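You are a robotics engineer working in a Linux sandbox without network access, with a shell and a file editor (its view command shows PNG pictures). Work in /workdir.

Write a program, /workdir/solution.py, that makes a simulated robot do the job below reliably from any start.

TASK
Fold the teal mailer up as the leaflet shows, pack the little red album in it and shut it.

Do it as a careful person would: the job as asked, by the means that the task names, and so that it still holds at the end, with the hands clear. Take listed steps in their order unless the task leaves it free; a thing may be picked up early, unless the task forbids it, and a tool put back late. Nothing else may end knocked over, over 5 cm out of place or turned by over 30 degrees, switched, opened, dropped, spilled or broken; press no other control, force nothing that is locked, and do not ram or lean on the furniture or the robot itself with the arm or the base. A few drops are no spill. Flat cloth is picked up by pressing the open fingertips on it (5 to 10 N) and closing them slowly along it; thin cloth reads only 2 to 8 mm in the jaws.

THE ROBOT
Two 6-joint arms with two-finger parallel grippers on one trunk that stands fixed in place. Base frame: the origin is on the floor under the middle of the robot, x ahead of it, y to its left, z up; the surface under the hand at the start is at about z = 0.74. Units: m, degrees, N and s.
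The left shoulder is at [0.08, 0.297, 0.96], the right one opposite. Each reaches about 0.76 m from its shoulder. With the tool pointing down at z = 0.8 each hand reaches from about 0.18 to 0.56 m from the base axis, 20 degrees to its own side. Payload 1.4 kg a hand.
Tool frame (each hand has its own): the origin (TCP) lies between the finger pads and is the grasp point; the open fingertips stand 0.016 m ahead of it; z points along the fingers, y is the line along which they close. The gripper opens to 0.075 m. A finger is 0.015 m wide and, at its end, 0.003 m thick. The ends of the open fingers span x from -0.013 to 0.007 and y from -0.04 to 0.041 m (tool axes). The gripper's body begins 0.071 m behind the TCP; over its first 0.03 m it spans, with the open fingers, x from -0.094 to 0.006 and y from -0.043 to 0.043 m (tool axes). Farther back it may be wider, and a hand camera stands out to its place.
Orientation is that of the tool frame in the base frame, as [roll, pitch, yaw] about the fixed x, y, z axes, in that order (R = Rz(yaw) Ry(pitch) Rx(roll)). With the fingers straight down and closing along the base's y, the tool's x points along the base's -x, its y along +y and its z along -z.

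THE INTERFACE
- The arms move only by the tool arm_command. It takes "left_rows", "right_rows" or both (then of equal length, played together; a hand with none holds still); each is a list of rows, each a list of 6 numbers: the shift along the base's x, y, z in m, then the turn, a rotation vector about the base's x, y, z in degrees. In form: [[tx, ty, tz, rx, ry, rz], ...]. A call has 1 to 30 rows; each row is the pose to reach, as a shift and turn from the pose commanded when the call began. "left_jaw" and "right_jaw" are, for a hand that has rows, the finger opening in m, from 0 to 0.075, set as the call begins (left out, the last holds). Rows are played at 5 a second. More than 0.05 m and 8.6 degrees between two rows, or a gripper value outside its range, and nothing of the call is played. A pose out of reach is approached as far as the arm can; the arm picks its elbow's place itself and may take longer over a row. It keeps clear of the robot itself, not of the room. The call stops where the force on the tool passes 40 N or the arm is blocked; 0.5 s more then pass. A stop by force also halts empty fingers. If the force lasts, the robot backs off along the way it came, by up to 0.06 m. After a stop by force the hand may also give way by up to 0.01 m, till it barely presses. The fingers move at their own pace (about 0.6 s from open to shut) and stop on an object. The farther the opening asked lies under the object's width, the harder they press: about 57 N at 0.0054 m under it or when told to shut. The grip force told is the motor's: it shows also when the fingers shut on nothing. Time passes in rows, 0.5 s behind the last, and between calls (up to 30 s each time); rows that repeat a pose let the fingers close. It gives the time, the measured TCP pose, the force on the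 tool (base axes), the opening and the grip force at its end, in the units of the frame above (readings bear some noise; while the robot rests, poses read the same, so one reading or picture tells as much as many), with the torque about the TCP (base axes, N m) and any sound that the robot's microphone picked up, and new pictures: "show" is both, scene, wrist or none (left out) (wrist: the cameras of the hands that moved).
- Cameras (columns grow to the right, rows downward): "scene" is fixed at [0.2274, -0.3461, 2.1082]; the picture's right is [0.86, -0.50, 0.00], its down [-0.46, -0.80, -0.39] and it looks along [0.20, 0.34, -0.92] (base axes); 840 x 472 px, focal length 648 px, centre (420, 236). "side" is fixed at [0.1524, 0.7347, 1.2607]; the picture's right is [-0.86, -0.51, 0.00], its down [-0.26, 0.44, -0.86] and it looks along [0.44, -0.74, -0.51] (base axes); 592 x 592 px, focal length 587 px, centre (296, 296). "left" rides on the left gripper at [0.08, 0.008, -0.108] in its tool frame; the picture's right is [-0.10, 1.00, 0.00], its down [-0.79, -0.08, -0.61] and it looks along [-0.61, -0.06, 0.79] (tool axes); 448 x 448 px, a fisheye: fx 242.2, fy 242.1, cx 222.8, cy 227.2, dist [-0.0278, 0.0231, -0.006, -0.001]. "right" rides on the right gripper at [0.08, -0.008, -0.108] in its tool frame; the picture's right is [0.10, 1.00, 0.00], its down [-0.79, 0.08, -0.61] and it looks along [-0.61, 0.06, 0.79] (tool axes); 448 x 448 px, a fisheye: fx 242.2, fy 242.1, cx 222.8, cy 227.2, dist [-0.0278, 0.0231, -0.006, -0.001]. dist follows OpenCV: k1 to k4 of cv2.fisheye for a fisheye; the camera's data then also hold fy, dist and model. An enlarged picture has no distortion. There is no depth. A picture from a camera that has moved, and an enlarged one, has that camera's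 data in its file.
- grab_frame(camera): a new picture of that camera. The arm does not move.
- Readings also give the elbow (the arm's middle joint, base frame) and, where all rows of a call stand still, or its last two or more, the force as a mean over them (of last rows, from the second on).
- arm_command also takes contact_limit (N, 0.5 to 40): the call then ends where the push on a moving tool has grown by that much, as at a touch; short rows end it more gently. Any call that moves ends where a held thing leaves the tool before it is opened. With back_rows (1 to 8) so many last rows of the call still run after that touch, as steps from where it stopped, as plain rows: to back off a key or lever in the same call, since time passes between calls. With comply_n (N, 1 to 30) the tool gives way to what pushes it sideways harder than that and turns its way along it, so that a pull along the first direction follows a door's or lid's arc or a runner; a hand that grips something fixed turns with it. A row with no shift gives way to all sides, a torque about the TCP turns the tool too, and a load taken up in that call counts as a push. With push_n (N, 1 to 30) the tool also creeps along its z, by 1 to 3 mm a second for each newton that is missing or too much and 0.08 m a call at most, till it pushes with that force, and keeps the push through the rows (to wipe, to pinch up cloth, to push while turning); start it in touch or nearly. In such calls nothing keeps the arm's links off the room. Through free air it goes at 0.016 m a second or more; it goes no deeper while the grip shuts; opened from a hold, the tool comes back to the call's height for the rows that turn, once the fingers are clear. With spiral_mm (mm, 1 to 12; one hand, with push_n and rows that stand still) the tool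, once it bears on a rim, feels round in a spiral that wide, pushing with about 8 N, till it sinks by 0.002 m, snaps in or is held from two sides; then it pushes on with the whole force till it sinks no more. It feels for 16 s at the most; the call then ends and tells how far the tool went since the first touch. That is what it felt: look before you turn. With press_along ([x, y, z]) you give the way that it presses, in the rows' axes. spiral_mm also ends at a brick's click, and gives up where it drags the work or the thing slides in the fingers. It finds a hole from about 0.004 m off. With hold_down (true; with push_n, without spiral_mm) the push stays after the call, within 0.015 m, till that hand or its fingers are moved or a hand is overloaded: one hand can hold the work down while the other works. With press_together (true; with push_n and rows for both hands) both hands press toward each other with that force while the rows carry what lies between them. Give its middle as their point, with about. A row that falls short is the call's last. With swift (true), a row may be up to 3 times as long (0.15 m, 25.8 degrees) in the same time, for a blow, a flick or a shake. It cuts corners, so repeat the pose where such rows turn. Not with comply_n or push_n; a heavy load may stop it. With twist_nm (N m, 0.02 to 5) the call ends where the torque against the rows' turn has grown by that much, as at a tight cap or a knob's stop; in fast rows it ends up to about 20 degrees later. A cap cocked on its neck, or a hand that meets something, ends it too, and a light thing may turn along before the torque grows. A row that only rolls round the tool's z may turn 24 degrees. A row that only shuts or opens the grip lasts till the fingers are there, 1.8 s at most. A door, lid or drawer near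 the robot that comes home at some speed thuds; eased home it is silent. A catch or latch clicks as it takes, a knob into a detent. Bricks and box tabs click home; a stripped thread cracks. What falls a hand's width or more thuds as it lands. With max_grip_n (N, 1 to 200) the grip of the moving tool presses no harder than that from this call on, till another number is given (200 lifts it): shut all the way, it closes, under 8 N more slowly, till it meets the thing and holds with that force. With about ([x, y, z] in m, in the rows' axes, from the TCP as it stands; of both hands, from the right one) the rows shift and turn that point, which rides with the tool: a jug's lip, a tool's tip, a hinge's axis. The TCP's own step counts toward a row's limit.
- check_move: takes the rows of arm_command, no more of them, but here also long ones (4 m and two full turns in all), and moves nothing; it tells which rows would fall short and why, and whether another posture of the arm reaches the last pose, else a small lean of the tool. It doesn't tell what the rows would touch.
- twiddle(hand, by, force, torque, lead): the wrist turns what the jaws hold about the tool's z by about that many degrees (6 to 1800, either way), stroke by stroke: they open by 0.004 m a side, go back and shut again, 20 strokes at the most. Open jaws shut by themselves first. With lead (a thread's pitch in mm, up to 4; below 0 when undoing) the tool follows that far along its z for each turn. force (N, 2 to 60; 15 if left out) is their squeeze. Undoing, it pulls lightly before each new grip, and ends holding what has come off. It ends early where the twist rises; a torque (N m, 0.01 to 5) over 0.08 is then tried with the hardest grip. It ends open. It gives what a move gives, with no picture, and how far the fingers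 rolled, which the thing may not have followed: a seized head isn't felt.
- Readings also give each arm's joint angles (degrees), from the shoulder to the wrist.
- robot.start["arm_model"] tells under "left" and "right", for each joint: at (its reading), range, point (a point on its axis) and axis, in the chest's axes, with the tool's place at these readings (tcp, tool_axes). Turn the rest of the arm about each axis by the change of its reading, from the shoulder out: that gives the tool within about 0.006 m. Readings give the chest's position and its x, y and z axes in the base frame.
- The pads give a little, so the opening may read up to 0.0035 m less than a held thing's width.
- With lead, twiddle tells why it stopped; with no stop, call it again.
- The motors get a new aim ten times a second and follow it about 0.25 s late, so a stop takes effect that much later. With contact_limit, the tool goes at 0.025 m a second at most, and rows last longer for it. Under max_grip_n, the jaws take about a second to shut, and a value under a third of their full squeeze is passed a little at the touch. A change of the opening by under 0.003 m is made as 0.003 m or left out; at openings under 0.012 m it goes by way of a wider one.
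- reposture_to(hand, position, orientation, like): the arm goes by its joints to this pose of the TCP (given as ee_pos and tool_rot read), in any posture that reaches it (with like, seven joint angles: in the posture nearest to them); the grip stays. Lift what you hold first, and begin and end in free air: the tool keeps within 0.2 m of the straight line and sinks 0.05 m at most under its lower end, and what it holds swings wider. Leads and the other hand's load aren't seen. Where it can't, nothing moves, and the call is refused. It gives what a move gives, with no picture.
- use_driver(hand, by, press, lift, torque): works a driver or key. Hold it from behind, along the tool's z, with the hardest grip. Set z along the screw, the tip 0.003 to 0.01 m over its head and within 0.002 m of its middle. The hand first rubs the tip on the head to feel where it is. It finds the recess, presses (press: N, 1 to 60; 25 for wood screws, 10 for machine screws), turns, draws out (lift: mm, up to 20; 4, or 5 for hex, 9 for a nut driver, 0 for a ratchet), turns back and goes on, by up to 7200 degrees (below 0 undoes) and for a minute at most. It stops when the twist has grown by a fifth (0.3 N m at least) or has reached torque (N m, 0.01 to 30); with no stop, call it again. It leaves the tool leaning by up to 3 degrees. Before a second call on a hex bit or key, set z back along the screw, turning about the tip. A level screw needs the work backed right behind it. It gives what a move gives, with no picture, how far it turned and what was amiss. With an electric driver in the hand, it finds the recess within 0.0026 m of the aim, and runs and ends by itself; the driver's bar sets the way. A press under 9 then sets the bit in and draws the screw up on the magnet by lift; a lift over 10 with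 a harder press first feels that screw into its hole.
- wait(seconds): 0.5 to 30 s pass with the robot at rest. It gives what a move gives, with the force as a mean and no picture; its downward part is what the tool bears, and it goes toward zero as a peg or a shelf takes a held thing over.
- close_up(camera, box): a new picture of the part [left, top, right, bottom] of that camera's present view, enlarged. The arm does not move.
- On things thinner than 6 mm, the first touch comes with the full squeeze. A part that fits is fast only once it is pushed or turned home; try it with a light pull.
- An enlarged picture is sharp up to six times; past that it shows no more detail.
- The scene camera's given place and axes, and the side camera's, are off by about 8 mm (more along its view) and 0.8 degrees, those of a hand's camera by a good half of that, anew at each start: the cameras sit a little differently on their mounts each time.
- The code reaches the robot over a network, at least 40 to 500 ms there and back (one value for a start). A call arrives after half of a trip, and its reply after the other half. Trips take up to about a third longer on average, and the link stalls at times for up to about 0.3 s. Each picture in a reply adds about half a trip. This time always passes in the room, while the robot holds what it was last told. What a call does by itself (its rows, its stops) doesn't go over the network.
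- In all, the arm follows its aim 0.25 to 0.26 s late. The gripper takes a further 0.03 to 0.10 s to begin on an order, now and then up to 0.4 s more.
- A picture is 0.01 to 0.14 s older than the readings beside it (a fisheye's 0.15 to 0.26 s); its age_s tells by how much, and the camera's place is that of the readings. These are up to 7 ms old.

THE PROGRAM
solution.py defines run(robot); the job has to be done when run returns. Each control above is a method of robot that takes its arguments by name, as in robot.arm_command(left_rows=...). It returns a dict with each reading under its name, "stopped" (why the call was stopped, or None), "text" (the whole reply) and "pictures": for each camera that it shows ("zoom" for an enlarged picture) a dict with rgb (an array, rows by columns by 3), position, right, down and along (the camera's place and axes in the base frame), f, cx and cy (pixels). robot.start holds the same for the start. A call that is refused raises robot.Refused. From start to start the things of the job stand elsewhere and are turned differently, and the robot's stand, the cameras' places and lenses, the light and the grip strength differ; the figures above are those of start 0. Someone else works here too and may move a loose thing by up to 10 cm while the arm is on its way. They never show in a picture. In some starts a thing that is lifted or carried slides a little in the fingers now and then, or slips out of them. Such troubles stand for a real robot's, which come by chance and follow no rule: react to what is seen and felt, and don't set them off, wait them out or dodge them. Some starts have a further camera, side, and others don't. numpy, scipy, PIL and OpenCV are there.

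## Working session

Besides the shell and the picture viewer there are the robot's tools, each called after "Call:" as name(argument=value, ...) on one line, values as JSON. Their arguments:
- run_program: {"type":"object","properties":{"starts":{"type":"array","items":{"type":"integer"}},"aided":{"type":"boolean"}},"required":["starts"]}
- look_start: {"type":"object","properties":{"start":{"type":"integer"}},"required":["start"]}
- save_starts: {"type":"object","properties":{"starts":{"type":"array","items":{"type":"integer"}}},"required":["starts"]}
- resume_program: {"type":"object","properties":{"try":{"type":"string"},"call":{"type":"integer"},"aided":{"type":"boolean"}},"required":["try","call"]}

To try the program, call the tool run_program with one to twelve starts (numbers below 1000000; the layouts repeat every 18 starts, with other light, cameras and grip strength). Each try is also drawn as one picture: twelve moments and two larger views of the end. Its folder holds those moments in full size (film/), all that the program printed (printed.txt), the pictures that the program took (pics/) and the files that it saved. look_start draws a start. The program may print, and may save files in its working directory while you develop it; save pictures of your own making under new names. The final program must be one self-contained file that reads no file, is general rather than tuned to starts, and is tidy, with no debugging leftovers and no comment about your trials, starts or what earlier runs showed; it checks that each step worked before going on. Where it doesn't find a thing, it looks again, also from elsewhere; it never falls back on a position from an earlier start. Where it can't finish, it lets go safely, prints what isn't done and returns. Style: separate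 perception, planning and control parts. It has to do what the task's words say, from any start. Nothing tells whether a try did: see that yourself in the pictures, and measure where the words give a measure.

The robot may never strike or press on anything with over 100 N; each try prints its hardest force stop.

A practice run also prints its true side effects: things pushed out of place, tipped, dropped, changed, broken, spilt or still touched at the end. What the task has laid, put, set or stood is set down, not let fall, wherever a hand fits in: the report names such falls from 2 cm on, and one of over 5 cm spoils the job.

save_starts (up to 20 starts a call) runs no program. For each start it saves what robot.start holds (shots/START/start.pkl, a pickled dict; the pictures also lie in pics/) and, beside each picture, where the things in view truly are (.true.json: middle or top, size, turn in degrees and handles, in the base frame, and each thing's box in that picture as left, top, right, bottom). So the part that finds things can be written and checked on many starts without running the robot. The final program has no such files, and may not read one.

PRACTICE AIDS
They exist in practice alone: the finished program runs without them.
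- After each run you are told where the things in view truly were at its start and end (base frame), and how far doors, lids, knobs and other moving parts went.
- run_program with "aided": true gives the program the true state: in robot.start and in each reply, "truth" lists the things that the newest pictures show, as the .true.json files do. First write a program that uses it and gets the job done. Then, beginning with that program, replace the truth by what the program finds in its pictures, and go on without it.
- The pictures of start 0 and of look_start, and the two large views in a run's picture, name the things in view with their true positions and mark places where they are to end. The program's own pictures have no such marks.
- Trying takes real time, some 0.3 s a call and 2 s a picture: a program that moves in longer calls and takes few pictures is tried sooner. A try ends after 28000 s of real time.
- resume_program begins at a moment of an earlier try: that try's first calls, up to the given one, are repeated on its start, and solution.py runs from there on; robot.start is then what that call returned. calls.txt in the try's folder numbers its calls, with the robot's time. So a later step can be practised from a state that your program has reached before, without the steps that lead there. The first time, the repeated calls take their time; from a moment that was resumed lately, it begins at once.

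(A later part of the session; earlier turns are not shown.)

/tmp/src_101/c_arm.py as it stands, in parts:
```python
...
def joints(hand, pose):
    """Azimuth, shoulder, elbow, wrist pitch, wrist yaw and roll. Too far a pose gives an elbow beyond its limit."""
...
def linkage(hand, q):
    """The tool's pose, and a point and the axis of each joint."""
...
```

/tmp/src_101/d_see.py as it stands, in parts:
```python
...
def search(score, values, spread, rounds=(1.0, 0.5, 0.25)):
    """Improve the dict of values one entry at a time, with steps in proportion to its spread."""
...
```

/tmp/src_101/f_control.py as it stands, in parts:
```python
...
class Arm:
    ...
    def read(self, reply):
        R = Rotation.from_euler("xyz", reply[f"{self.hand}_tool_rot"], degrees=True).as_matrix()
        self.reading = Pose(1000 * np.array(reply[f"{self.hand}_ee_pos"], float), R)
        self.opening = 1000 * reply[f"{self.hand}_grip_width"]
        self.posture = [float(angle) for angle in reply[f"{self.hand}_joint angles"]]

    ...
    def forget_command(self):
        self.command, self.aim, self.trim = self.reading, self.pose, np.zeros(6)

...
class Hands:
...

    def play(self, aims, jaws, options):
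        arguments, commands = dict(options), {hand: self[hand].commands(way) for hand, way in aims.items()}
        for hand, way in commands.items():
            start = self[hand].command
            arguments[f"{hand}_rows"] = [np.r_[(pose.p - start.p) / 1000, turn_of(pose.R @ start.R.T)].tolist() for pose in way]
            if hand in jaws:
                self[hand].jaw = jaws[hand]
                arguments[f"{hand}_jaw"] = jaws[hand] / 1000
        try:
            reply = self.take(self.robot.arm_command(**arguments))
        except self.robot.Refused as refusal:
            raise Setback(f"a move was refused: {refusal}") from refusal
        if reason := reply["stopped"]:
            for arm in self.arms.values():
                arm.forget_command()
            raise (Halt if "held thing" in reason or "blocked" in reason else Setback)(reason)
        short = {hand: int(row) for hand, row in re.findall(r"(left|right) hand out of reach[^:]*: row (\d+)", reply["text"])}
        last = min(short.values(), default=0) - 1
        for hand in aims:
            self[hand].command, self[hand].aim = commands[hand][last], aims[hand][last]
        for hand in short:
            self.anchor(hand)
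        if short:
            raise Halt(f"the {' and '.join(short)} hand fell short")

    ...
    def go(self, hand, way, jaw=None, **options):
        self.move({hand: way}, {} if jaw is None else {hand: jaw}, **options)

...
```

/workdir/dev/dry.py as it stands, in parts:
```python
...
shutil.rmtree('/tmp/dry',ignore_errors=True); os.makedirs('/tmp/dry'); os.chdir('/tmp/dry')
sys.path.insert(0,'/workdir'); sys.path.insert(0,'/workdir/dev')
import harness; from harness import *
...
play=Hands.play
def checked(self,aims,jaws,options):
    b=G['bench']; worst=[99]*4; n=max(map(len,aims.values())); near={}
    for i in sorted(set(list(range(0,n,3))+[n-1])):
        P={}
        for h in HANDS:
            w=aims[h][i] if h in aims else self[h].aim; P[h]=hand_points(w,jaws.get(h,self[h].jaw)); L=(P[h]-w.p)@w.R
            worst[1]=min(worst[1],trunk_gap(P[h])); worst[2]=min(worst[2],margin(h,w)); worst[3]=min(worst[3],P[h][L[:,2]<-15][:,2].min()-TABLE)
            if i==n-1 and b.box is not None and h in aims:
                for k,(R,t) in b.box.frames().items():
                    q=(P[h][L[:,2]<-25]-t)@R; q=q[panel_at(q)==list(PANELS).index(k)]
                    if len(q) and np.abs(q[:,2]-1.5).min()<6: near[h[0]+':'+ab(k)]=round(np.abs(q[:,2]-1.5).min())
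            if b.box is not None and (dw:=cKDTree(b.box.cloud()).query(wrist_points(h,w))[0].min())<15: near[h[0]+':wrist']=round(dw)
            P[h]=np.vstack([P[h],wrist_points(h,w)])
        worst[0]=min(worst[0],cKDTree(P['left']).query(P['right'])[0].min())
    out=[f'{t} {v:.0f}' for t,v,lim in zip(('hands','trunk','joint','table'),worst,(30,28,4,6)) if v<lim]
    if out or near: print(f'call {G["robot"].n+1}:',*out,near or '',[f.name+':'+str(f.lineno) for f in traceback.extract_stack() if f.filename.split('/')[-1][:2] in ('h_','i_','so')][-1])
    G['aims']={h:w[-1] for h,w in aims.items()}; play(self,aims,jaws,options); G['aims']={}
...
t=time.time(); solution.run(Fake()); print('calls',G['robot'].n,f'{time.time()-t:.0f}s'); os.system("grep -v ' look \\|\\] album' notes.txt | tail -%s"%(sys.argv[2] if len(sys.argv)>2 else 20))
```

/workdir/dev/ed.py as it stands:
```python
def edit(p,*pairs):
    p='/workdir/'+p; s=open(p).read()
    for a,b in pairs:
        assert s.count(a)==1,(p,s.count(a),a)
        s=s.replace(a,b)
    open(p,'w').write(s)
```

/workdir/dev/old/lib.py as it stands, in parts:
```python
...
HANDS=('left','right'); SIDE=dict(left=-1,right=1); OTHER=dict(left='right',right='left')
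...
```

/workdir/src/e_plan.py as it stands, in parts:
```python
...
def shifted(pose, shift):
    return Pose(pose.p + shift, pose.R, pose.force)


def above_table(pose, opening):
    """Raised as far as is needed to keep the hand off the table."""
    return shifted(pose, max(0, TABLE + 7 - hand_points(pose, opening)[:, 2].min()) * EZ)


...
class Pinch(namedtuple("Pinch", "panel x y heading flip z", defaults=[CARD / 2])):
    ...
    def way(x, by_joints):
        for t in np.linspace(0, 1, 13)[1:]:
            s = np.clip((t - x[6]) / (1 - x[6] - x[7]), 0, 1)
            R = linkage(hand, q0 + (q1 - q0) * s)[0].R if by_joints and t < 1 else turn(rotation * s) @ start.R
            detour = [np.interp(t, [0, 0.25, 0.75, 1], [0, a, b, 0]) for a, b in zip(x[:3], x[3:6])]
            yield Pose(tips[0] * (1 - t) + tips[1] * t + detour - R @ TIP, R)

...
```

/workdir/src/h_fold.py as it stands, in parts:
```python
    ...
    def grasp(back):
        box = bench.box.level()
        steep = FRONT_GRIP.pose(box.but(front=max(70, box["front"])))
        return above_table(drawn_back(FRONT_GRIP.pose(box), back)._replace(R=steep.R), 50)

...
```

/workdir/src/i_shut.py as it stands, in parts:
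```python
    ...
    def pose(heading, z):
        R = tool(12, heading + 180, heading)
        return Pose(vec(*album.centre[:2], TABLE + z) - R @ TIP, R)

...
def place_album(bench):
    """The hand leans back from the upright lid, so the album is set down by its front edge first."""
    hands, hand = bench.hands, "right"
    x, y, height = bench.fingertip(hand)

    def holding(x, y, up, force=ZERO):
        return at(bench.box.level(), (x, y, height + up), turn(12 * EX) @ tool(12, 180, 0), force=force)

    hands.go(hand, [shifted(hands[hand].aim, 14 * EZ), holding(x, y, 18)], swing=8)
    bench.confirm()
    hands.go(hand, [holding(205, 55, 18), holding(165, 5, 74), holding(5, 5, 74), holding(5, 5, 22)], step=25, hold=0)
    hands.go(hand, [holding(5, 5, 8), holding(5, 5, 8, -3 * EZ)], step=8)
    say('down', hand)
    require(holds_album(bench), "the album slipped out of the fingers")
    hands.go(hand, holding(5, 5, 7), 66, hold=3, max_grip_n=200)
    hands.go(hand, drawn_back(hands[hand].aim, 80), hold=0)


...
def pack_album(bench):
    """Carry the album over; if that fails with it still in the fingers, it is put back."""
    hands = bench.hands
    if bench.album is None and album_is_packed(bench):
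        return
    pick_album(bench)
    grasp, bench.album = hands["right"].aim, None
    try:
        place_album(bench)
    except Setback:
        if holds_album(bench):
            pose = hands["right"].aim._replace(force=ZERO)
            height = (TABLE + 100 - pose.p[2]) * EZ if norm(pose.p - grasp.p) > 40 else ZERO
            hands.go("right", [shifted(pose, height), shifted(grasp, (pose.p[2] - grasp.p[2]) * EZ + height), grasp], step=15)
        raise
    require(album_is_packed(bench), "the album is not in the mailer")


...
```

View /workdir/runs/110_start15/film.png

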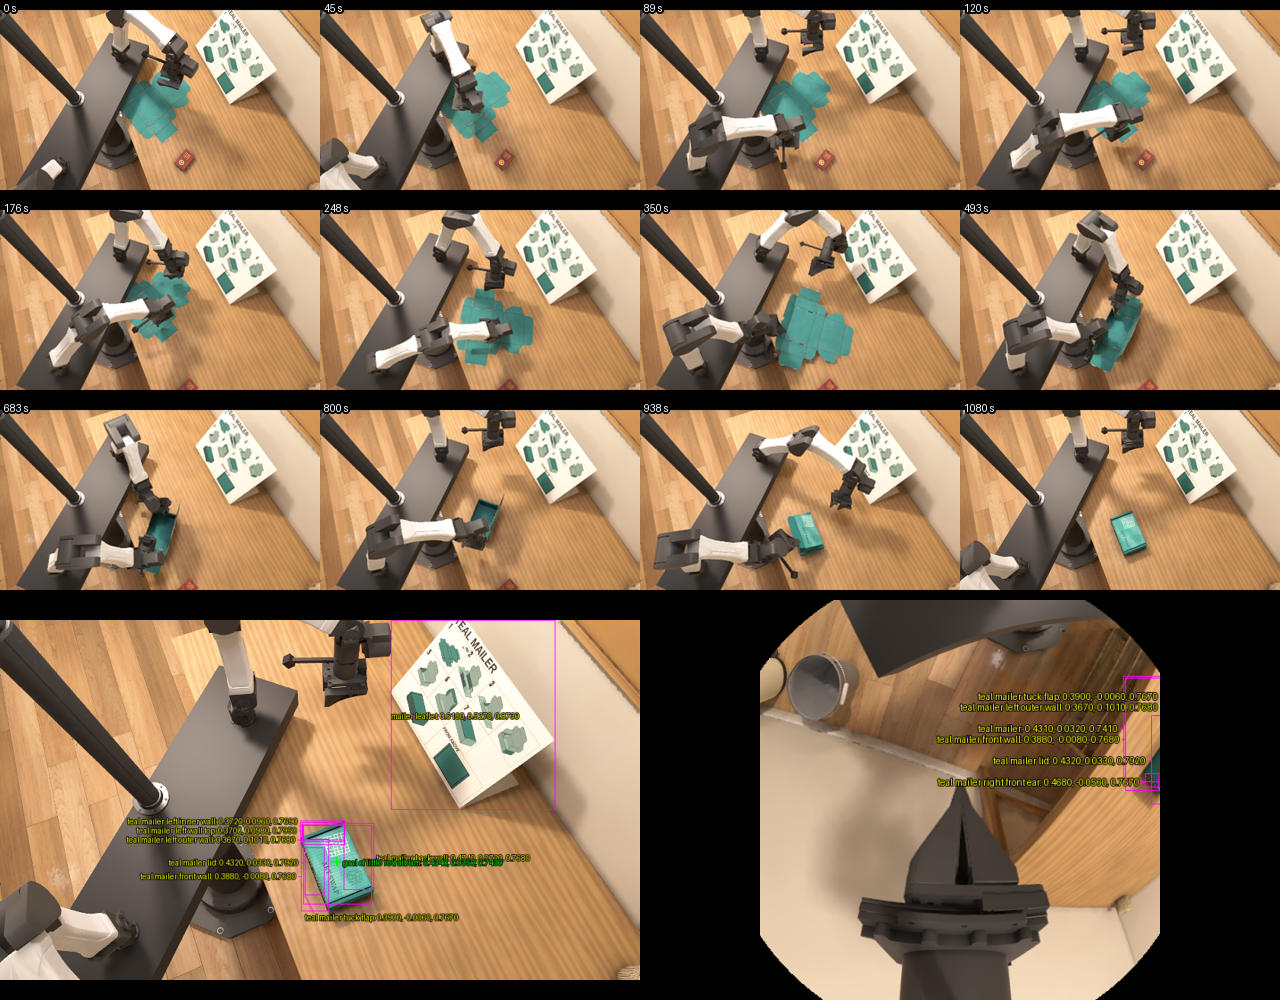

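```bash
cd /workdir; grep -A14 "=== fold_right_ears" runs/110_start12/notes.txt | cut -c1-200; sed -n '/SETBACK/,+22p' runs/110_start12/notes.txt | cut -c1-200; grep -B6 -A10 SETBACK runs/110_start8/notes.txt | cut -c1-200
```

```text
=== fold_right_ears done at call 349
  [358] look [393  27] -85 z2 p0 r-1 n836 b15 | dxy=[0 0] dyaw=0 tilt=1 li=93(-3) rfe=83 f=90 ro=29 rt=10(+3) ri=8(-3) b=88 rbe=85
  [363] look [393  29] -85 z1 p0 r-0 n802 b15 | dxy=[0 1] dyaw=1 tilt=1 li=93(-3) rfe=89 f=89 ro=84 rt=6 ri=5 rbe=89
=== raise done at call 365
  [367] peek over:  li=93 rfe=90 f=89 ro=90 rt=80 ri=10 rbe=90
  [369] peek mid:  li=93 rfe=90 f=89 ro=89 rt=99 ri=16 rbe=90 rw=5
   ! 370 ['stopped in row 2 (right hand): the held thing left the tool; the commanded pose is now the measured one']
SETBACK fold_right_wall stopped in row 2 (right hand): the held thing left the tool; the commanded pose is now the measured one
  [378] look [390  30] -85 z0 p0 r0 n638 b17 | dxy=[ 1 -1] dyaw=1 tilt=0 li=93(-3) rfe=86 f=89 ro=50 b=88 rbe=86(-4) l=1(+3)
=== recover done at call 378
  [387] look [392  26] -86 z1 p0 r-0 n798 b15 | dxy=[1 0] dyaw=0 tilt=0 li=93(-3) rfe=86 f=89 ro=50 rt=54(+6) ri=16(-8) b=88 rbe=86(-4)
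  [392] look [391  26] -85 z1 p0 r-0 n841 b14 | dxy=[0 0] dyaw=0 tilt=0 li=93(-3) rfe=87 f=89 ro=60 rt=55(+7) ri=16(-8) rbe=87
=== raise done at call 394
  [396] peek over:  li=93 rfe=89 f=89 ro=88 rt=79 ri=22 rbe=89
  [398] peek mid:  li=93 rfe=89 f=89 ro=88 rt=96 ri=27 rbe=89
SETBACK fold_right_wall stopped in row 2 (right hand): the held thing left the tool; the commanded pose is now the measured one
  [378] look [390  30] -85 z0 p0 r0 n638 b17 | dxy=[ 1 -1] dyaw=1 tilt=0 li=93(-3) rfe=86 f=89 ro=50 b=88 rbe=86(-4) l=1(+3)
=== recover done at call 378
  [387] look [392  26] -86 z1 p0 r-0 n798 b15 | dxy=[1 0] dyaw=0 tilt=0 li=93(-3) rfe=86 f=89 ro=50 rt=54(+6) ri=16(-8) b=88 rbe=86(-4)
  [392] look [391  26] -85 z1 p0 r-0 n841 b14 | dxy=[0 0] dyaw=0 tilt=0 li=93(-3) rfe=87 f=89 ro=60 rt=55(+7) ri=16(-8) rbe=87
=== raise done at call 394
  [396] peek over:  li=93 rfe=89 f=89 ro=88 rt=79 ri=22 rbe=89
  [398] peek mid:  li=93 rfe=89 f=89 ro=88 rt=96 ri=27 rbe=89
  [399] down r [76 -9 21] e=[0 3 5] F=[ 2 -2  3] w=42.3
  [400] peek down:  li=93 rfe=89 f=89 ro=88 rt=98 ri=41 b=88 rbe=89
  [401] squeeze r [86 -8 23] e=[-2  3  6] F=[1 1 3] w=8.6
  [402] peek squeeze:  rfe=90 f=89 ro=90 rt=69 ri=111 rbe=90
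   ! 403 ['heard: click, click']
  [403] lever r [ 88 -11  18] e=[-1  2  3] F=[ 5  1 17] w=14.3
  [404] peek lever:  rfe=90 f=89 ro=90 rt=80 ri=100 rbe=90
  [412] look [392  29] -85 z1 p-0 r-0 n757 b12 | dxy=[ 0 -1] dyaw=0 tilt=0 f=89 rt=80(+10) ri=99(-9)
  [416] seat r [ 85 -17  54] e=[ 2 -4 -3] F=[ 0  0 14] w=0.0
  [417] peek seat:  f=90 rt=86 ri=94
  [420] seat r [ 84 -16  54] e=[-2 -3 -2] F=[ 0  1 17] w=0.0
  [421] peek seat:  f=90 rt=94 ri=86
  [424] seat r [ 90 -18  54] e=[ 0 -6 -2] F=[ 1 -1 15] w=0.0
  [425] peek seat:  f=90 rt=93 ri=87
  [431] look [392  29] -85 z0 p-0 r0 n774 b12 | dxy=[0 0] dyaw=0 tilt=0 f=90 ri=87(+3)
  [413] album (array([ 605., -183.,  751.]), -10) (array([-0.8, -0. ]), 0)
  [419] album (array([ 606., -182.,  751.]), -11) (array([-0.5,  0.1]), -1)
  [425] album (array([ 503., -133.,  751.]), -2) (array([-0.4,  0.4]), 0)
  [430] album (array([ 505., -134.,  751.]), -2) (array([ 1.3, -1. ]), 0)
  [434] album r [222 120  11] e=[0 3 3] F=[-1  0  4] w=55.5
   ! 435 ['right hand out of reach, approached as far as the arm can: row 11 (row 11: joint 6 at its end (1 is at the shoulder); short by 0.034 m and 7.0 degrees']
SETBACK pack_album the right hand fell short
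  [444] look [386  87] -89 z1 p-0 r0 n676 b9 | dxy=[0 0] dyaw=-0 tilt=0 f=89 b=89
=== recover done at call 444
  [449] look [386  87] -89 z0 p-0 r0 n801 b8 | dxy=[0 0] dyaw=-0 tilt=0 f=89 b=89
  [450] album None 
   album in box None
  [452] album (array([ 502., -137.,  751.]), -2) (array([0.5, 0.1]), 0)
  [458] album (array([ 501., -138.,  751.]), -1) (array([-0.6, -0.4]), 1)
  [464] album (array([ 503., -137.,  751.]), -2) (array([1.4, 0.5]), 0)
  [469] album (array([ 501., -136.,  751.]), -1) (array([-0.6,  1.2]), 1)
  [475] album r [223 114   9] e=[-1  1  2] F=[ 1 -1  4] w=55.5
```

```bash
cd /workdir; cp -r src /tmp/src_110; python - <<'E'
import sys; sys.path.insert(0,'/workdir/dev')
from ed import edit
edit('src/f_control.py',
("""    def play(self, aims, jaws, options):
        arguments, commands""","""    def play(self, aims, jaws, options, chances=2):
        arguments, commands"""),
("""        if reason := reply["stopped"]:
            for arm in self.arms.values():
                arm.forget_command()
""","""        if reason := reply["stopped"]:
            ways = {hand: aims.get(hand, [self[hand].aim] * max(map(len, aims.values()))) for hand in HANDS}
            for arm in self.arms.values():
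                arm.forget_command()
            brushed = re.search(r"row (\\d+) \\((left|right) hand\\): the held thing", reason)
            if chances and brushed and self[brushed[2]].jaw > 0:
                return self.play({hand: way[int(brushed[1]) - 1:] for hand, way in ways.items()}, jaws, options, chances - 1)
"""),
("""        arguments, commands = dict(options)""","""        \"\"\"One call to the robot. It is taken up again if it only stopped because open jaws lost touch with card.\"\"\"
        arguments, commands = dict(options)"""))
edit('src/e_plan.py',
("""def above_table(""","""def halfway(hand, start, goal):
    \"\"\"Between two poses, turned the way round that the joints allow.\"\"\"
    return Pose((start.p + goal.p) / 2, linkage(hand, (joints(hand, start) + joints(hand, goal)) / 2)[0].R)


def above_table("""))
edit('src/i_shut.py',
("""    hands.go(hand, [shifted(hands[hand].aim, 14 * EZ), holding(x, y, 18)], swing=8)
""","""    lifted, turned = shifted(hands[hand].aim, 14 * EZ), holding(x, y, 18)
    hands.go(hand, [lifted, halfway(hand, lifted, turned), turned], swing=8)
"""),
("""            hands.go("right", [shifted(pose, height), shifted(grasp, (pose.p[2] - grasp.p[2]) * EZ + height), grasp], step=15)
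""","""            start, above = shifted(pose, height), shifted(grasp, (pose.p[2] - grasp.p[2]) * EZ + height)
            hands.go("right", [start, halfway("right", start, above), above, grasp], step=15)
"""))
edit('dev/dry.py',("def checked(self,aims,jaws,options):","def checked(self,aims,jaws,options,*_):"))
E
cat > dev/build.py <<'E'
#!/usr/bin/env python3
"""build.py [out] : one self-contained file from src/"""
import re,sys,ast
HEAD='''"""Folds a mailer box from its flat blank, packs an album in it and shuts it.

Lengths are in millimetres, angles in degrees and forces in newtons.

The parts, each of which uses only those before it:
    models       the mailer, the album and the arms
    perception   finds the things, the crease angles and the arms' errors in pictures
    planning     poses, grips and ways
    control      moves the arms and takes pictures
    the job      its steps, each with its check, and the retries
"""
'''
PARTS=[('a_math',None),('b_mailer','Models'),('c_arm',None),('d_see','Perception'),('e_plan','Planning'),('f_control','Control'),('g_job','The job: getting ready'),('h_fold','The job: folding the walls'),('i_shut','The job: packing and shutting'),('j_run','The job: order of the steps')]
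DEBUG=re.compile(r'\s*(say|note|mark|peek|grips|seen)\(')
out=HEAD
for name,title in PARTS:
    L=[l for l in open(f'/workdir/src/{name}.py').read().split('\n') if not re.match(r'from [a-j]_\w+ import \*',l) and not DEBUG.match(l)]
    body='\n'.join(L).strip('\n')
    if title: out+='\n\n# '+'-'*100+f'\n# {title}\n# '+'-'*100+'\n\n'+('\n' if body.startswith(('def','class')) else '')
    elif name=='a_math': out+='\n'
    else: out+='\n\n'
    out+=body+'\n'
tree=ast.parse(out)
assert not re.search(r'(?<![\w.])(say|note|mark|peek|grips|seen)\(',out)
open(sys.argv[1] if len(sys.argv)>1 else '/workdir/solution.py','w').write(out)
names=[n.name for n in ast.walk(tree) if isinstance(n,(ast.FunctionDef,ast.ClassDef))]+[t.id for n in tree.body if isinstance(n,ast.Assign) for x in n.targets for t in ast.walk(x) if isinstance(t,ast.Name)]
print(out.count('\n'),'lines; longest',max(map(len,out.split('\n'))),'; unused:',[n for n in names if len(re.findall(rf'\b{n}\b',out))<2 and not n.startswith('__') and n!='run'])
E
python dev/build.py /tmp/built.py; python dev/dry.py 8 2 | grep -v "{" 
```

```text
1954 lines; longest 154 ; unused: []
  [798] peek press: 
=== press_lid done at call 805
call 119: trunk 23  take_front_wall:75
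call 120: trunk 23  take_front_wall:76
call 125: trunk 25  take_front_wall:79
call 145: trunk 24  crease_back_wall:117
call 146: trunk 24  crease_back_wall:118
call 436: hands 27  lower_lid:142
call 489: hands 26  push_against_backstop:183
call 491: hands 29  push_against_backstop:183
call 493: hands 29  push_against_backstop:183
call 495: hands 25  push_against_backstop:183
call 568: hands 26  push_against_backstop:183
call 570: hands 28  push_against_backstop:183
call 572: hands 28  push_against_backstop:183
call 574: hands 25  push_against_backstop:183
call 657: hands 26  push_against_backstop:183
call 659: hands 28  push_against_backstop:183
call 661: hands 28  push_against_backstop:183
call 663: hands 25  push_against_backstop:183
call 746: hands 26  push_against_backstop:183
call 748: hands 28  push_against_backstop:183
call 750: hands 28  push_against_backstop:183
call 752: hands 25  push_against_backstop:183
calls 805 96s
```

Call:
run_program(starts=[100,101,102,103,104,105,106,107,108,109,110,111], aided=true)

```text
start 100: the program ran to its end; ended at 1149 s after 618 calls; force stops 0; side effects: none; picture: runs/111_start100/film.png
truly, at the start (base frame, m): teal mailer middle [0.318, 0.116, 0.741], turned -26.0 degrees; little red album middle [0.571, -0.074, 0.751], turned 17.0 degrees; teal mailer inside top [0.32, 0.12, 0.743], turned -26.0 degrees; teal mailer back wall middle [0.356, 0.193, 0.741], turned to -0.0 degrees (shut 90.0, open 0.0); teal mailer lid middle [0.394, 0.268, 0.741], turned to -0.0 degrees (shut 90.0, open 0.0); teal mailer left back ear middle [0.252, 0.243, 0.741], turned to 0.0 degrees (shut 90.0, open 0.0); teal mailer left lid wing middle [0.304, 0.314, 0.741], turned to 0.0 degrees (shut 90.0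, open 0.0); teal mailer left outer wall middle [0.211, 0.17, 0.741], turned to -0.0 degrees (shut 90.0, open 0.0); teal mailer left wall top middle [0.184, 0.183, 0.741], turned to 0.0 degrees (shut 90.0, open 0.0); teal mailer tuck flap middle [0.429, 0.34, 0.741], turned to -0.0 degrees (shut 90.0, open 0.0); teal mailer right back ear middle [0.459, 0.14, 0.741], turned to 0.0 degrees (shut 90.0, open 0.0); teal mailer right lid wing middle [0.485, 0.224, 0.741], turned to 0.0 degrees (shut 90.0, open 0.0); teal mailer left inner wall middle [0.158, 0.196, 0.741], turned to 0.0 degrees (shut 90.0, open 0.0); teal mailer right outer wall middle [0.426, 0.063, 0.741], turned to -0.0 degrees (shut 90.0, open 0.0); teal mailer front wall middle [0.28, 0.04, 0.741], turned to 0.0 degrees (shut 90.0, open 0.0); teal mailer left front ear middle [0.177, 0.092, 0.741], turned to -0.0 degrees (shut 90.0, open 0.0)
truly, at the end (base frame, m): teal mailer middle [0.384, 0.094, 0.741], turned -93.0 degrees; little red album middle [0.496, -0.135, 0.751], turned -3.0 degrees; teal mailer inside top [0.388, 0.094, 0.743], turned -93.0 degrees; teal mailer left wall top middle [0.388, 0.184, 0.795], turned to 84.8 degrees (shut 90.0, open 0.0); teal mailer left lid wing middle [0.447, 0.192, 0.853], turned to 1.0 degrees (shut 90.0, open 0.0); teal mailer left outer wall middle [0.388, 0.187, 0.768], turned to 89.5 degrees (shut 90.0, open 0.0); teal mailer left inner wall middle [0.388, 0.18, 0.769], turned to 94.4 degrees (shut 90.0, open 0.0); teal mailer left back ear middle [0.421, 0.182, 0.767], turned to 89.5 degrees (shut 90.0, open 0.0); teal mailer front wall middle [0.325, 0.097, 0.768], turned to 89.5 degrees (shut 90.0, open 0.0); teal mailer tuck flap middle [0.442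, 0.091, 0.932], turned to 0.1 degrees (shut 90.0, open 0.0); teal mailer lid middle [0.442, 0.091, 0.852], turned to 0.6 degrees (shut 90.0, open 0.0); teal mailer back wall middle [0.443, 0.091, 0.768], turned to 89.9 degrees (shut 90.0, open 0.0); mailer leaflet middle [0.692, 0.454, 0.873], turned -45.0 degrees; teal mailer right wall top middle [0.379, 0.004, 0.794], turned to 92.5 degrees (shut 90.0, open 0.0); teal mailer right front ear middle [0.346, 0.006, 0.767], turned to 89.5 degrees (shut 90.0, open 0.0); teal mailer right lid wing middle [0.433, -0.009, 0.853], turned to 12.7 degrees (shut 90.0, open 0.0)
truly, parts that move: teal mailer back wall turns from 90 (shut) to 0 (open) degrees: -0 at the start, -0 to 141.2 on the way, 89.9 at the end; teal mailer lid turns from 90 (shut) to 0 (open) degrees: -0 at the start, -0.7 to 9.6 on the way, 0.6 at the end; teal mailer left back ear turns from 90 (shut) to 0 (open) degrees: 0 at the start, -11 to 151.5 on the way, 89.5 at the end; teal mailer left lid wing turns from 90 (shut) to 0 (open) degrees: 0 at the start, -2.6 to 2.9 on the way, 1 at the end; teal mailer left outer wall turns from 90 (shut) to 0 (open) degrees: -0 at the start, -0.1 to 90.5 on the way, 89.5 at the end; teal mailer left wall top turns from 90 (shut) to 0 (open) degrees: 0 at the start, 0 to 98.5 on the way, 84.8 at the end; teal mailer tuck flap turns from 90 (shut) to 0 (open) degrees: -0 at the start, -0 to 1.4 on the way, 0.1 at the end; teal mailer right back ear turns from 90 (shut) to 0 (open) degrees: 0 at the start, -1.1 to 144.8 on the way, 89.5 at the end

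start 101: the program ran to its end; ended at 1014 s after 613 calls; force stops 0; side effects: none; picture: runs/111_start101/film.png
truly, at the start (base frame, m): teal mailer middle [0.435, 0.196, 0.741], turned -66.0 degrees; little red album middle [0.438, -0.213, 0.751], turned -110.0 degrees; teal mailer inside top [0.439, 0.197, 0.743], turned -66.0 degrees; teal mailer left front ear middle [0.311, 0.266, 0.741], turned to -0.0 degrees (shut 90.0, open 0.0); teal mailer left outer wall middle [0.386, 0.305, 0.741], turned to -0.0 degrees (shut 90.0, open 0.0); teal mailer left wall top middle [0.374, 0.332, 0.741], turned to 0.0 degrees (shut 90.0, open 0.0); teal mailer front wall middle [0.358, 0.161, 0.741], turned to 0.0 degrees (shut 90.0, open 0.0); teal mailer left inner wall middle [0.361, 0.359, 0.741], turned to 0.0 degrees (shut 90.0, open 0.0); teal mailer right front ear middle [0.407, 0.055, 0.741], turned to -0.0 degrees (shut 90.0, open 0.0); teal mailer left back ear middle [0.464, 0.336, 0.741], turned to 0.0 degrees (shut 90.0, open 0.0); teal mailer back wall middle [0.513, 0.231, 0.741], turned to -0.0 degrees (shut 90.0, open 0.0); teal mailer right outer wall middle [0.485, 0.086, 0.741], turned to -0.0 degrees (shut 90.0, open 0.0); teal mailer right wall top middle [0.497, 0.059, 0.741], turned to 0.0 degrees (shut 90.0, open 0.0); teal mailer right inner wall middle [0.509, 0.033, 0.741], turned to 0.0 degrees (shut 90.0, open 0.0); teal mailer left lid wing middle [0.549, 0.359, 0.741], turned to 0.0 degrees (shut 90.0, open 0.0); teal mailer lid middle [0.59, 0.266, 0.741], turned to -0.0 degrees (shut 90.0, open 0.0)
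truly, at the end (base frame, m): teal mailer middle [0.42, 0.014, 0.741], turned -46.0 degrees; little red album middle [0.44, 0.002, 0.754], turned 42.0 degrees; teal mailer inside top [0.423, 0.016, 0.743], turned -46.0 degrees; teal mailer left back ear middle [0.381, 0.101, 0.766], turned to 89.5 degrees (shut 90.0, open 0.0); teal mailer left wall top middle [0.357, 0.079, 0.795], turned to 87.5 degrees (shut 90.0, open 0.0); teal mailer left outer wall middle [0.355, 0.081, 0.768], turned to 89.5 degrees (shut 90.0, open 0.0); teal mailer left inner wall middle [0.36, 0.076, 0.769], turned to 91.7 degrees (shut 90.0, open 0.0); teal mailer left lid wing middle [0.363, 0.073, 0.773], turned to 88.8 degrees (shut 90.0, open 0.0); teal mailer left front ear middle [0.334, 0.055, 0.767], turned to 89.5 degrees (shut 90.0, open 0.0); teal mailer right front ear middle [0.459, -0.074, 0.767], turned to 89.5 degrees (shut 90.0, open 0.0); teal mailer front wall middle [0.378, -0.027, 0.768], turned to 89.6 degrees (shut 90.0, open 0.0); teal mailer tuck flap middle [0.38, -0.025, 0.767], turned to 88.1 degrees (shut 90.0, open 0.0); teal mailer back wall middle [0.462, 0.054, 0.768], turned to 90.9 degrees (shut 90.0, open 0.0); teal mailer right wall top middle [0.483, -0.051, 0.795], turned to 88.4 degrees (shut 90.0, open 0.0); teal mailer lid middle [0.421, 0.014, 0.792], turned to 91.4 degrees (shut 90.0, open 0.0); teal mailer right outer wall middle [0.485, -0.054, 0.768], turned to 89.5 degrees (shut 90.0, open 0.0)
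truly, parts that move: teal mailer left front ear turns from 90 (shut) to 0 (open) degrees: -0 at the start, -12.4 to 143.8 on the way, 89.5 at the end; teal mailer left outer wall turns from 90 (shut) to 0 (open) degrees: -0 at the start, -0.1 to 90.6 on the way, 89.5 at the end; teal mailer left wall top turns from 90 (shut) to 0 (open) degrees: 0 at the start, 0 to 94 on the way, 87.5 at the end; teal mailer front wall turns from 90 (shut) to 0 (open) degrees: 0 at the start, 0 to 140.5 on the way, 89.6 at the end; teal mailer left inner wall turns from 90 (shut) to 0 (open) degrees: 0 at the start, -0.6 to 111.8 on the way, 91.7 at the end; teal mailer right front ear turns from 90 (shut) to 0 (open) degrees: -0 at the start, -12.4 to 136 on the way, 89.5 at the end; teal mailer left back ear turns from 90 (shut) to 0 (open) degrees: 0 at the start, -9.7 to 156.8 on the way, 89.5 at the end; teal mailer back wall turns from 90 (shut) to 0 (open) degrees: -0 at the start, -0 to 92.3 on the way, 90.9 at the end

start 102: the program ran to its end; ended at 965 s after 685 calls; force stops 0; side effects: none; picture: runs/111_start102/film.png
truly, at the start (base frame, m): teal mailer middle [0.403, -0.002, 0.741], turned -78.0 degrees; little red album middle [0.63, -0.173, 0.751], turned -137.0 degrees; teal mailer inside top [0.407, -0.001, 0.743], turned -78.0 degrees; teal mailer left front ear middle [0.298, 0.094, 0.741], turned to -0.0 degrees (shut 90.0, open 0.0); teal mailer left wall top middle [0.373, 0.145, 0.741], turned to 0.0 degrees (shut 90.0, open 0.0); teal mailer left outer wall middle [0.379, 0.115, 0.741], turned to -0.0 degrees (shut 90.0, open 0.0); teal mailer left inner wall middle [0.367, 0.173, 0.741], turned to 0.0 degrees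 (shut 90.0, open 0.0); teal mailer right front ear middle [0.344, -0.133, 0.741], turned to -0.0 degrees (shut 90.0, open 0.0); teal mailer right inner wall middle [0.439, -0.178, 0.741], turned to 0.0 degrees (shut 90.0, open 0.0); teal mailer right wall top middle [0.434, -0.149, 0.741], turned to 0.0 degrees (shut 90.0, open 0.0); teal mailer right outer wall middle [0.428, -0.12, 0.741], turned to -0.0 degrees (shut 90.0, open 0.0); teal mailer front wall middle [0.32, -0.019, 0.741], turned to 0.0 degrees (shut 90.0, open 0.0); teal mailer left back ear middle [0.463, 0.128, 0.741], turned to 0.0 degrees (shut 90.0, open 0.0); teal mailer right back ear middle [0.509, -0.099, 0.741], turned to 0.0 degrees (shut 90.0, open 0.0); teal mailer back wall middle [0.487, 0.015, 0.741], turned to -0.0 degrees (shut 90.0, open 0.0); teal mailer left lid wing middle [0.55, 0.131, 0.741], turned to 0.0 degrees (shut 90.0, open 0.0)
truly, at the end (base frame, m): teal mailer middle [0.439, 0.022, 0.741], turned -46.0 degrees; little red album middle [0.483, 0.019, 0.754], turned 44.0 degrees; teal mailer inside top [0.442, 0.025, 0.743], turned -46.0 degrees; teal mailer left wall top middle [0.376, 0.087, 0.795], turned to 81.8 degrees (shut 90.0, open 0.0); teal mailer left back ear middle [0.4, 0.11, 0.766], turned to 89.5 degrees (shut 90.0, open 0.0); teal mailer left outer wall middle [0.374, 0.089, 0.768], turned to 89.5 degrees (shut 90.0, open 0.0); teal mailer left inner wall middle [0.379, 0.084, 0.769], turned to 97.3 degrees (shut 90.0, open 0.0); teal mailer left lid wing middle [0.382, 0.081, 0.773], turned to 88.8 degrees (shut 90.0, open 0.0); teal mailer left front ear middle [0.353, 0.064, 0.767], turned to 89.5 degrees (shut 90.0, open 0.0); teal mailer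 right front ear middle [0.478, -0.065, 0.767], turned to 89.5 degrees (shut 90.0, open 0.0); teal mailer back wall middle [0.481, 0.063, 0.768], turned to 91.0 degrees (shut 90.0, open 0.0); teal mailer front wall middle [0.397, -0.019, 0.768], turned to 89.4 degrees (shut 90.0, open 0.0); teal mailer tuck flap middle [0.399, -0.017, 0.767], turned to 88.2 degrees (shut 90.0, open 0.0); teal mailer lid middle [0.44, 0.023, 0.792], turned to 91.3 degrees (shut 90.0, open 0.0)
truly, parts that move: teal mailer left front ear turns from 90 (shut) to 0 (open) degrees: -0 at the start, -11 to 144.5 on the way, 89.5 at the end; teal mailer left wall top turns from 90 (shut) to 0 (open) degrees: 0 at the start, -0.4 to 93.8 on the way, 81.8 at the end; teal mailer left outer wall turns from 90 (shut) to 0 (open) degrees: -0 at the start, -0.1 to 90.5 on the way, 89.5 at the end; teal mailer left inner wall turns from 90 (shut) to 0 (open) degrees: 0 at the start, -1.6 to 110.1 on the way, 97.3 at the end; teal mailer right front ear turns from 90 (shut) to 0 (open) degrees: -0 at the start, -11 to 141.4 on the way, 89.5 at the end; teal mailer right inner wall turns from 90 (shut) to 0 (open) degrees: 0 at the start, 0 to 110.7 on the way, 89.3 at the end; teal mailer right wall top turns from 90 (shut) to 0 (open) degrees: 0 at the start, 0 to 99.5 on the way, 89.9 at the end; teal mailer right outer wall turns from 90 (shut) to 0 (open) degrees: -0 at the start, -1.3 to 90.5 on the way, 89.5 at the end

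start 103: the program ran to its end; ended at 631 s after 373 calls; force stops 0; side effects: none; picture: runs/111_start103/film.png
truly, at the start (base frame, m): teal mailer middle [0.361, 0.214, 0.741], turned -78.0 degrees; little red album middle [0.497, -0.177, 0.751], turned -78.0 degrees; teal mailer inside top [0.365, 0.214, 0.743], turned -78.0 degrees; teal mailer left front ear middle [0.254, 0.309, 0.741], turned to -0.0 degrees (shut 90.0, open 0.0); teal mailer left outer wall middle [0.336, 0.331, 0.741], turned to -0.0 degrees (shut 90.0, open 0.0); teal mailer front wall middle [0.278, 0.196, 0.741], turned to 0.0 degrees (shut 90.0, open 0.0); teal mailer left wall top middle [0.33, 0.36, 0.741], turned to 0.0 degrees (shut 90.0, open 0.0); teal mailer left inner wall middle [0.323, 0.389, 0.741], turned to 0.0 degrees (shut 90.0, open 0.0); teal mailer left back ear middle [0.419, 0.345, 0.741], turned to 0.0 degrees (shut 90.0, open 0.0); teal mailer back wall middle [0.445, 0.232, 0.741], turned to -0.0 degrees (shut 90.0, open 0.0); teal mailer right front ear middle [0.303, 0.083, 0.741], turned to -0.0 degrees (shut 90.0, open 0.0); teal mailer right outer wall middle [0.386, 0.096, 0.741], turned to -0.0 degrees (shut 90.0, open 0.0); teal mailer right wall top middle [0.393, 0.067, 0.741], turned to 0.0 degrees (shut 90.0, open 0.0); teal mailer left lid wing middle [0.507, 0.349, 0.741], turned to 0.0 degrees (shut 90.0, open 0.0); teal mailer right back ear middle [0.468, 0.118, 0.741], turned to 0.0 degrees (shut 90.0, open 0.0); teal mailer lid middle [0.527, 0.249, 0.741], turned to -0.0 degrees (shut 90.0, open 0.0)
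truly, at the end (base frame, m): teal mailer middle [0.374, 0.029, 0.741], turned -92.0 degrees; little red album middle [0.614, -0.181, 0.751], turned -82.0 degrees; teal mailer inside top [0.378, 0.028, 0.743], turned -92.0 degrees; teal mailer left wall top middle [0.379, 0.154, 0.787], turned to 47.3 degrees (shut 90.0, open 0.0); teal mailer right inner wall middle [0.367, -0.15, 0.743], turned to 0.3 degrees (shut 90.0, open 0.0); teal mailer left inner wall middle [0.378, 0.128, 0.796], turned to 68.0 degrees (shut 90.0, open 0.0); teal mailer left front ear middle [0.341, 0.122, 0.77], turned to 85.7 degrees (shut 90.0, open 0.0); teal mailer left outer wall middle [0.379, 0.138, 0.763], turned to 52.3 degrees (shut 90.0, open 0.0); teal mailer left lid wing middle [0.452, 0.127, 0.852], turned to 1.2 degrees (shut 90.0, open 0.0); teal mailer right wall top middle [0.369, -0.121, 0.742], turned to 1.1 degrees (shut 90.0, open 0.0); teal mailer right front ear middle [0.307, -0.085, 0.766], turned to -0.8 degrees (shut 90.0, open 0.0); teal mailer left back ear middle [0.415, 0.119, 0.77], turned to 86.2 degrees (shut 90.0, open 0.0); teal mailer right outer wall middle [0.37, -0.091, 0.742], turned to 0.7 degrees (shut 90.0, open 0.0); teal mailer right lid wing middle [0.444, -0.075, 0.852], turned to 0.9 degrees (shut 90.0, open 0.0); teal mailer right back ear middle [0.433, -0.09, 0.766], turned to -0.8 degrees (shut 90.0, open 0.0); teal mailer front wall middle [0.312, 0.031, 0.767], turned to 81.7 degrees (shut 90.0, open 0.0)
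truly, parts that move: teal mailer left front ear turns from 90 (shut) to 0 (open) degrees: -0 at the start, -12 to 146 on the way, 85.7 at the end; teal mailer left outer wall turns from 90 (shut) to 0 (open) degrees: -0 at the start, -0 to 90.5 on the way, 52.3 at the end; teal mailer front wall turns from 90 (shut) to 0 (open) degrees: 0 at the start, 0 to 140.4 on the way, 81.7 at the end; teal mailer left wall top turns from 90 (shut) to 0 (open) degrees: 0 at the start, 0 to 91.5 on the way, 47.3 at the end; teal mailer left inner wall turns from 90 (shut) to 0 (open) degrees: 0 at the start, -1.4 to 120.2 on the way, 68 at the end; teal mailer left back ear turns from 90 (shut) to 0 (open) degrees: 0 at the start, -8.6 to 153.5 on the way, 86.2 at the end; teal mailer back wall turns from 90 (shut) to 0 (open) degrees: -0 at the start, -0 to 92.4 on the way, 81.8 at the end; teal mailer right front ear turns from 90 (shut) to 0 (open) degrees: -0 at the start, -12 to 0.2 on the way, -0.8 at the end

start 104: the program ran to its end; ended at 841 s after 591 calls; force stops 0; side effects: none; picture: runs/111_start104/film.png
truly, at the start (base frame, m): teal mailer middle [0.43, 0.047, 0.741], turned -79.0 degrees; little red album middle [0.632, -0.148, 0.751], turned -163.0 degrees; teal mailer inside top [0.434, 0.048, 0.743], turned -79.0 degrees; teal mailer left front ear middle [0.326, 0.145, 0.741], turned to -0.0 degrees (shut 90.0, open 0.0); teal mailer left wall top middle [0.402, 0.194, 0.741], turned to 0.0 degrees (shut 90.0, open 0.0); teal mailer left outer wall middle [0.408, 0.165, 0.741], turned to -0.0 degrees (shut 90.0, open 0.0); teal mailer left inner wall middle [0.397, 0.223, 0.741], turned to 0.0 degrees (shut 90.0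, open 0.0); teal mailer left back ear middle [0.491, 0.177, 0.741], turned to 0.0 degrees (shut 90.0, open 0.0); teal mailer front wall middle [0.347, 0.031, 0.741], turned to 0.0 degrees (shut 90.0, open 0.0); teal mailer back wall middle [0.515, 0.063, 0.741], turned to -0.0 degrees (shut 90.0, open 0.0); teal mailer left lid wing middle [0.579, 0.178, 0.741], turned to 0.0 degrees (shut 90.0, open 0.0); teal mailer right front ear middle [0.369, -0.083, 0.741], turned to -0.0 degrees (shut 90.0, open 0.0); teal mailer lid middle [0.597, 0.079, 0.741], turned to -0.0 degrees (shut 90.0, open 0.0); teal mailer right outer wall middle [0.453, -0.071, 0.741], turned to -0.0 degrees (shut 90.0, open 0.0); teal mailer right back ear middle [0.535, -0.051, 0.741], turned to 0.0 degrees (shut 90.0, open 0.0); teal mailer right wall top middle [0.458, -0.1, 0.741], turned to 0.0 degrees (shut 90.0, open 0.0)
truly, at the end (base frame, m): teal mailer middle [0.411, 0.026, 0.741], turned -46.0 degrees; little red album middle [0.43, 0.015, 0.754], turned -137.0 degrees; teal mailer inside top [0.414, 0.029, 0.743], turned -46.0 degrees; teal mailer left back ear middle [0.372, 0.114, 0.766], turned to 89.5 degrees (shut 90.0, open 0.0); teal mailer left wall top middle [0.348, 0.091, 0.795], turned to 87.6 degrees (shut 90.0, open 0.0); teal mailer left outer wall middle [0.346, 0.093, 0.768], turned to 89.5 degrees (shut 90.0, open 0.0); teal mailer left inner wall middle [0.351, 0.088, 0.769], turned to 91.6 degrees (shut 90.0, open 0.0); teal mailer left lid wing middle [0.354, 0.085, 0.773], turned to 88.8 degrees (shut 90.0, open 0.0); teal mailer left front ear middle [0.325, 0.068, 0.767], turned to 89.5 degrees (shut 90.0, open 0.0); teal mailer back wall middle [0.453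, 0.067, 0.768], turned to 90.9 degrees (shut 90.0, open 0.0); teal mailer lid middle [0.412, 0.027, 0.792], turned to 91.4 degrees (shut 90.0, open 0.0); teal mailer right front ear middle [0.451, -0.061, 0.767], turned to 89.5 degrees (shut 90.0, open 0.0); teal mailer front wall middle [0.369, -0.015, 0.768], turned to 89.6 degrees (shut 90.0, open 0.0); teal mailer tuck flap middle [0.371, -0.013, 0.767], turned to 88.1 degrees (shut 90.0, open 0.0); teal mailer right wall top middle [0.474, -0.038, 0.795], turned to 87.8 degrees (shut 90.0, open 0.0)
truly, parts that move: teal mailer left front ear turns from 90 (shut) to 0 (open) degrees: -0 at the start, -10.9 to 147.8 on the way, 89.5 at the end; teal mailer left wall top turns from 90 (shut) to 0 (open) degrees: 0 at the start, 0 to 96.2 on the way, 87.6 at the end; teal mailer left outer wall turns from 90 (shut) to 0 (open) degrees: -0 at the start, -0.1 to 90.5 on the way, 89.5 at the end; teal mailer left inner wall turns from 90 (shut) to 0 (open) degrees: 0 at the start, -2 to 111.5 on the way, 91.6 at the end; teal mailer left back ear turns from 90 (shut) to 0 (open) degrees: 0 at the start, -9.7 to 155.4 on the way, 89.5 at the end; teal mailer front wall turns from 90 (shut) to 0 (open) degrees: 0 at the start, 0 to 139.8 on the way, 89.6 at the end; teal mailer back wall turns from 90 (shut) to 0 (open) degrees: -0 at the start, -0.1 to 91.5 on the way, 90.9 at the end; teal mailer left lid wing turns from 90 (shut) to 0 (open) degrees: 0 at the start, -4.4 to 94.4 on the way, 88.8 at the end

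start 105: the program ran to its end; ended at 1226 s after 770 calls; force stops 0; side effects: none; picture: runs/111_start105/film.png
truly, at the start (base frame, m): teal mailer middle [0.268, 0.124, 0.741], turned -29.0 degrees; little red album middle [0.551, -0.06, 0.751], turned 160.0 degrees; teal mailer inside top [0.27, 0.128, 0.743], turned -29.0 degrees; teal mailer back wall middle [0.309, 0.2, 0.741], turned to -0.0 degrees (shut 90.0, open 0.0); teal mailer lid middle [0.349, 0.273, 0.741], turned to -0.0 degrees (shut 90.0, open 0.0); teal mailer right back ear middle [0.41, 0.143, 0.741], turned to 0.0 degrees (shut 90.0, open 0.0); teal mailer right lid wing middle [0.439, 0.226, 0.741], turned to 0.0 degrees (shut 90.0, open 0.0); teal mailer left lid wing middle [0.261, 0.323, 0.741], turned to 0.0 degrees (shut 90.0, open 0.0); teal mailer left back ear middle [0.207, 0.254, 0.741], turned to 0.0 degrees (shut 90.0, open 0.0); teal mailer tuck flap middle [0.388, 0.343, 0.741], turned to -0.0 degrees (shut 90.0, open 0.0); teal mailer right outer wall middle [0.373, 0.067, 0.741], turned to -0.0 degrees (shut 90.0, open 0.0); teal mailer right wall top middle [0.4, 0.053, 0.741], turned to 0.0 degrees (shut 90.0, open 0.0); teal mailer left outer wall middle [0.163, 0.182, 0.741], turned to -0.0 degrees (shut 90.0, open 0.0); teal mailer right inner wall middle [0.425, 0.038, 0.741], turned to 0.0 degrees (shut 90.0, open 0.0); teal mailer front wall middle [0.227, 0.05, 0.741], turned to 0.0 degrees (shut 90.0, open 0.0); teal mailer left wall top middle [0.137, 0.196, 0.741], turned to 0.0 degrees (shut 90.0, open 0.0)
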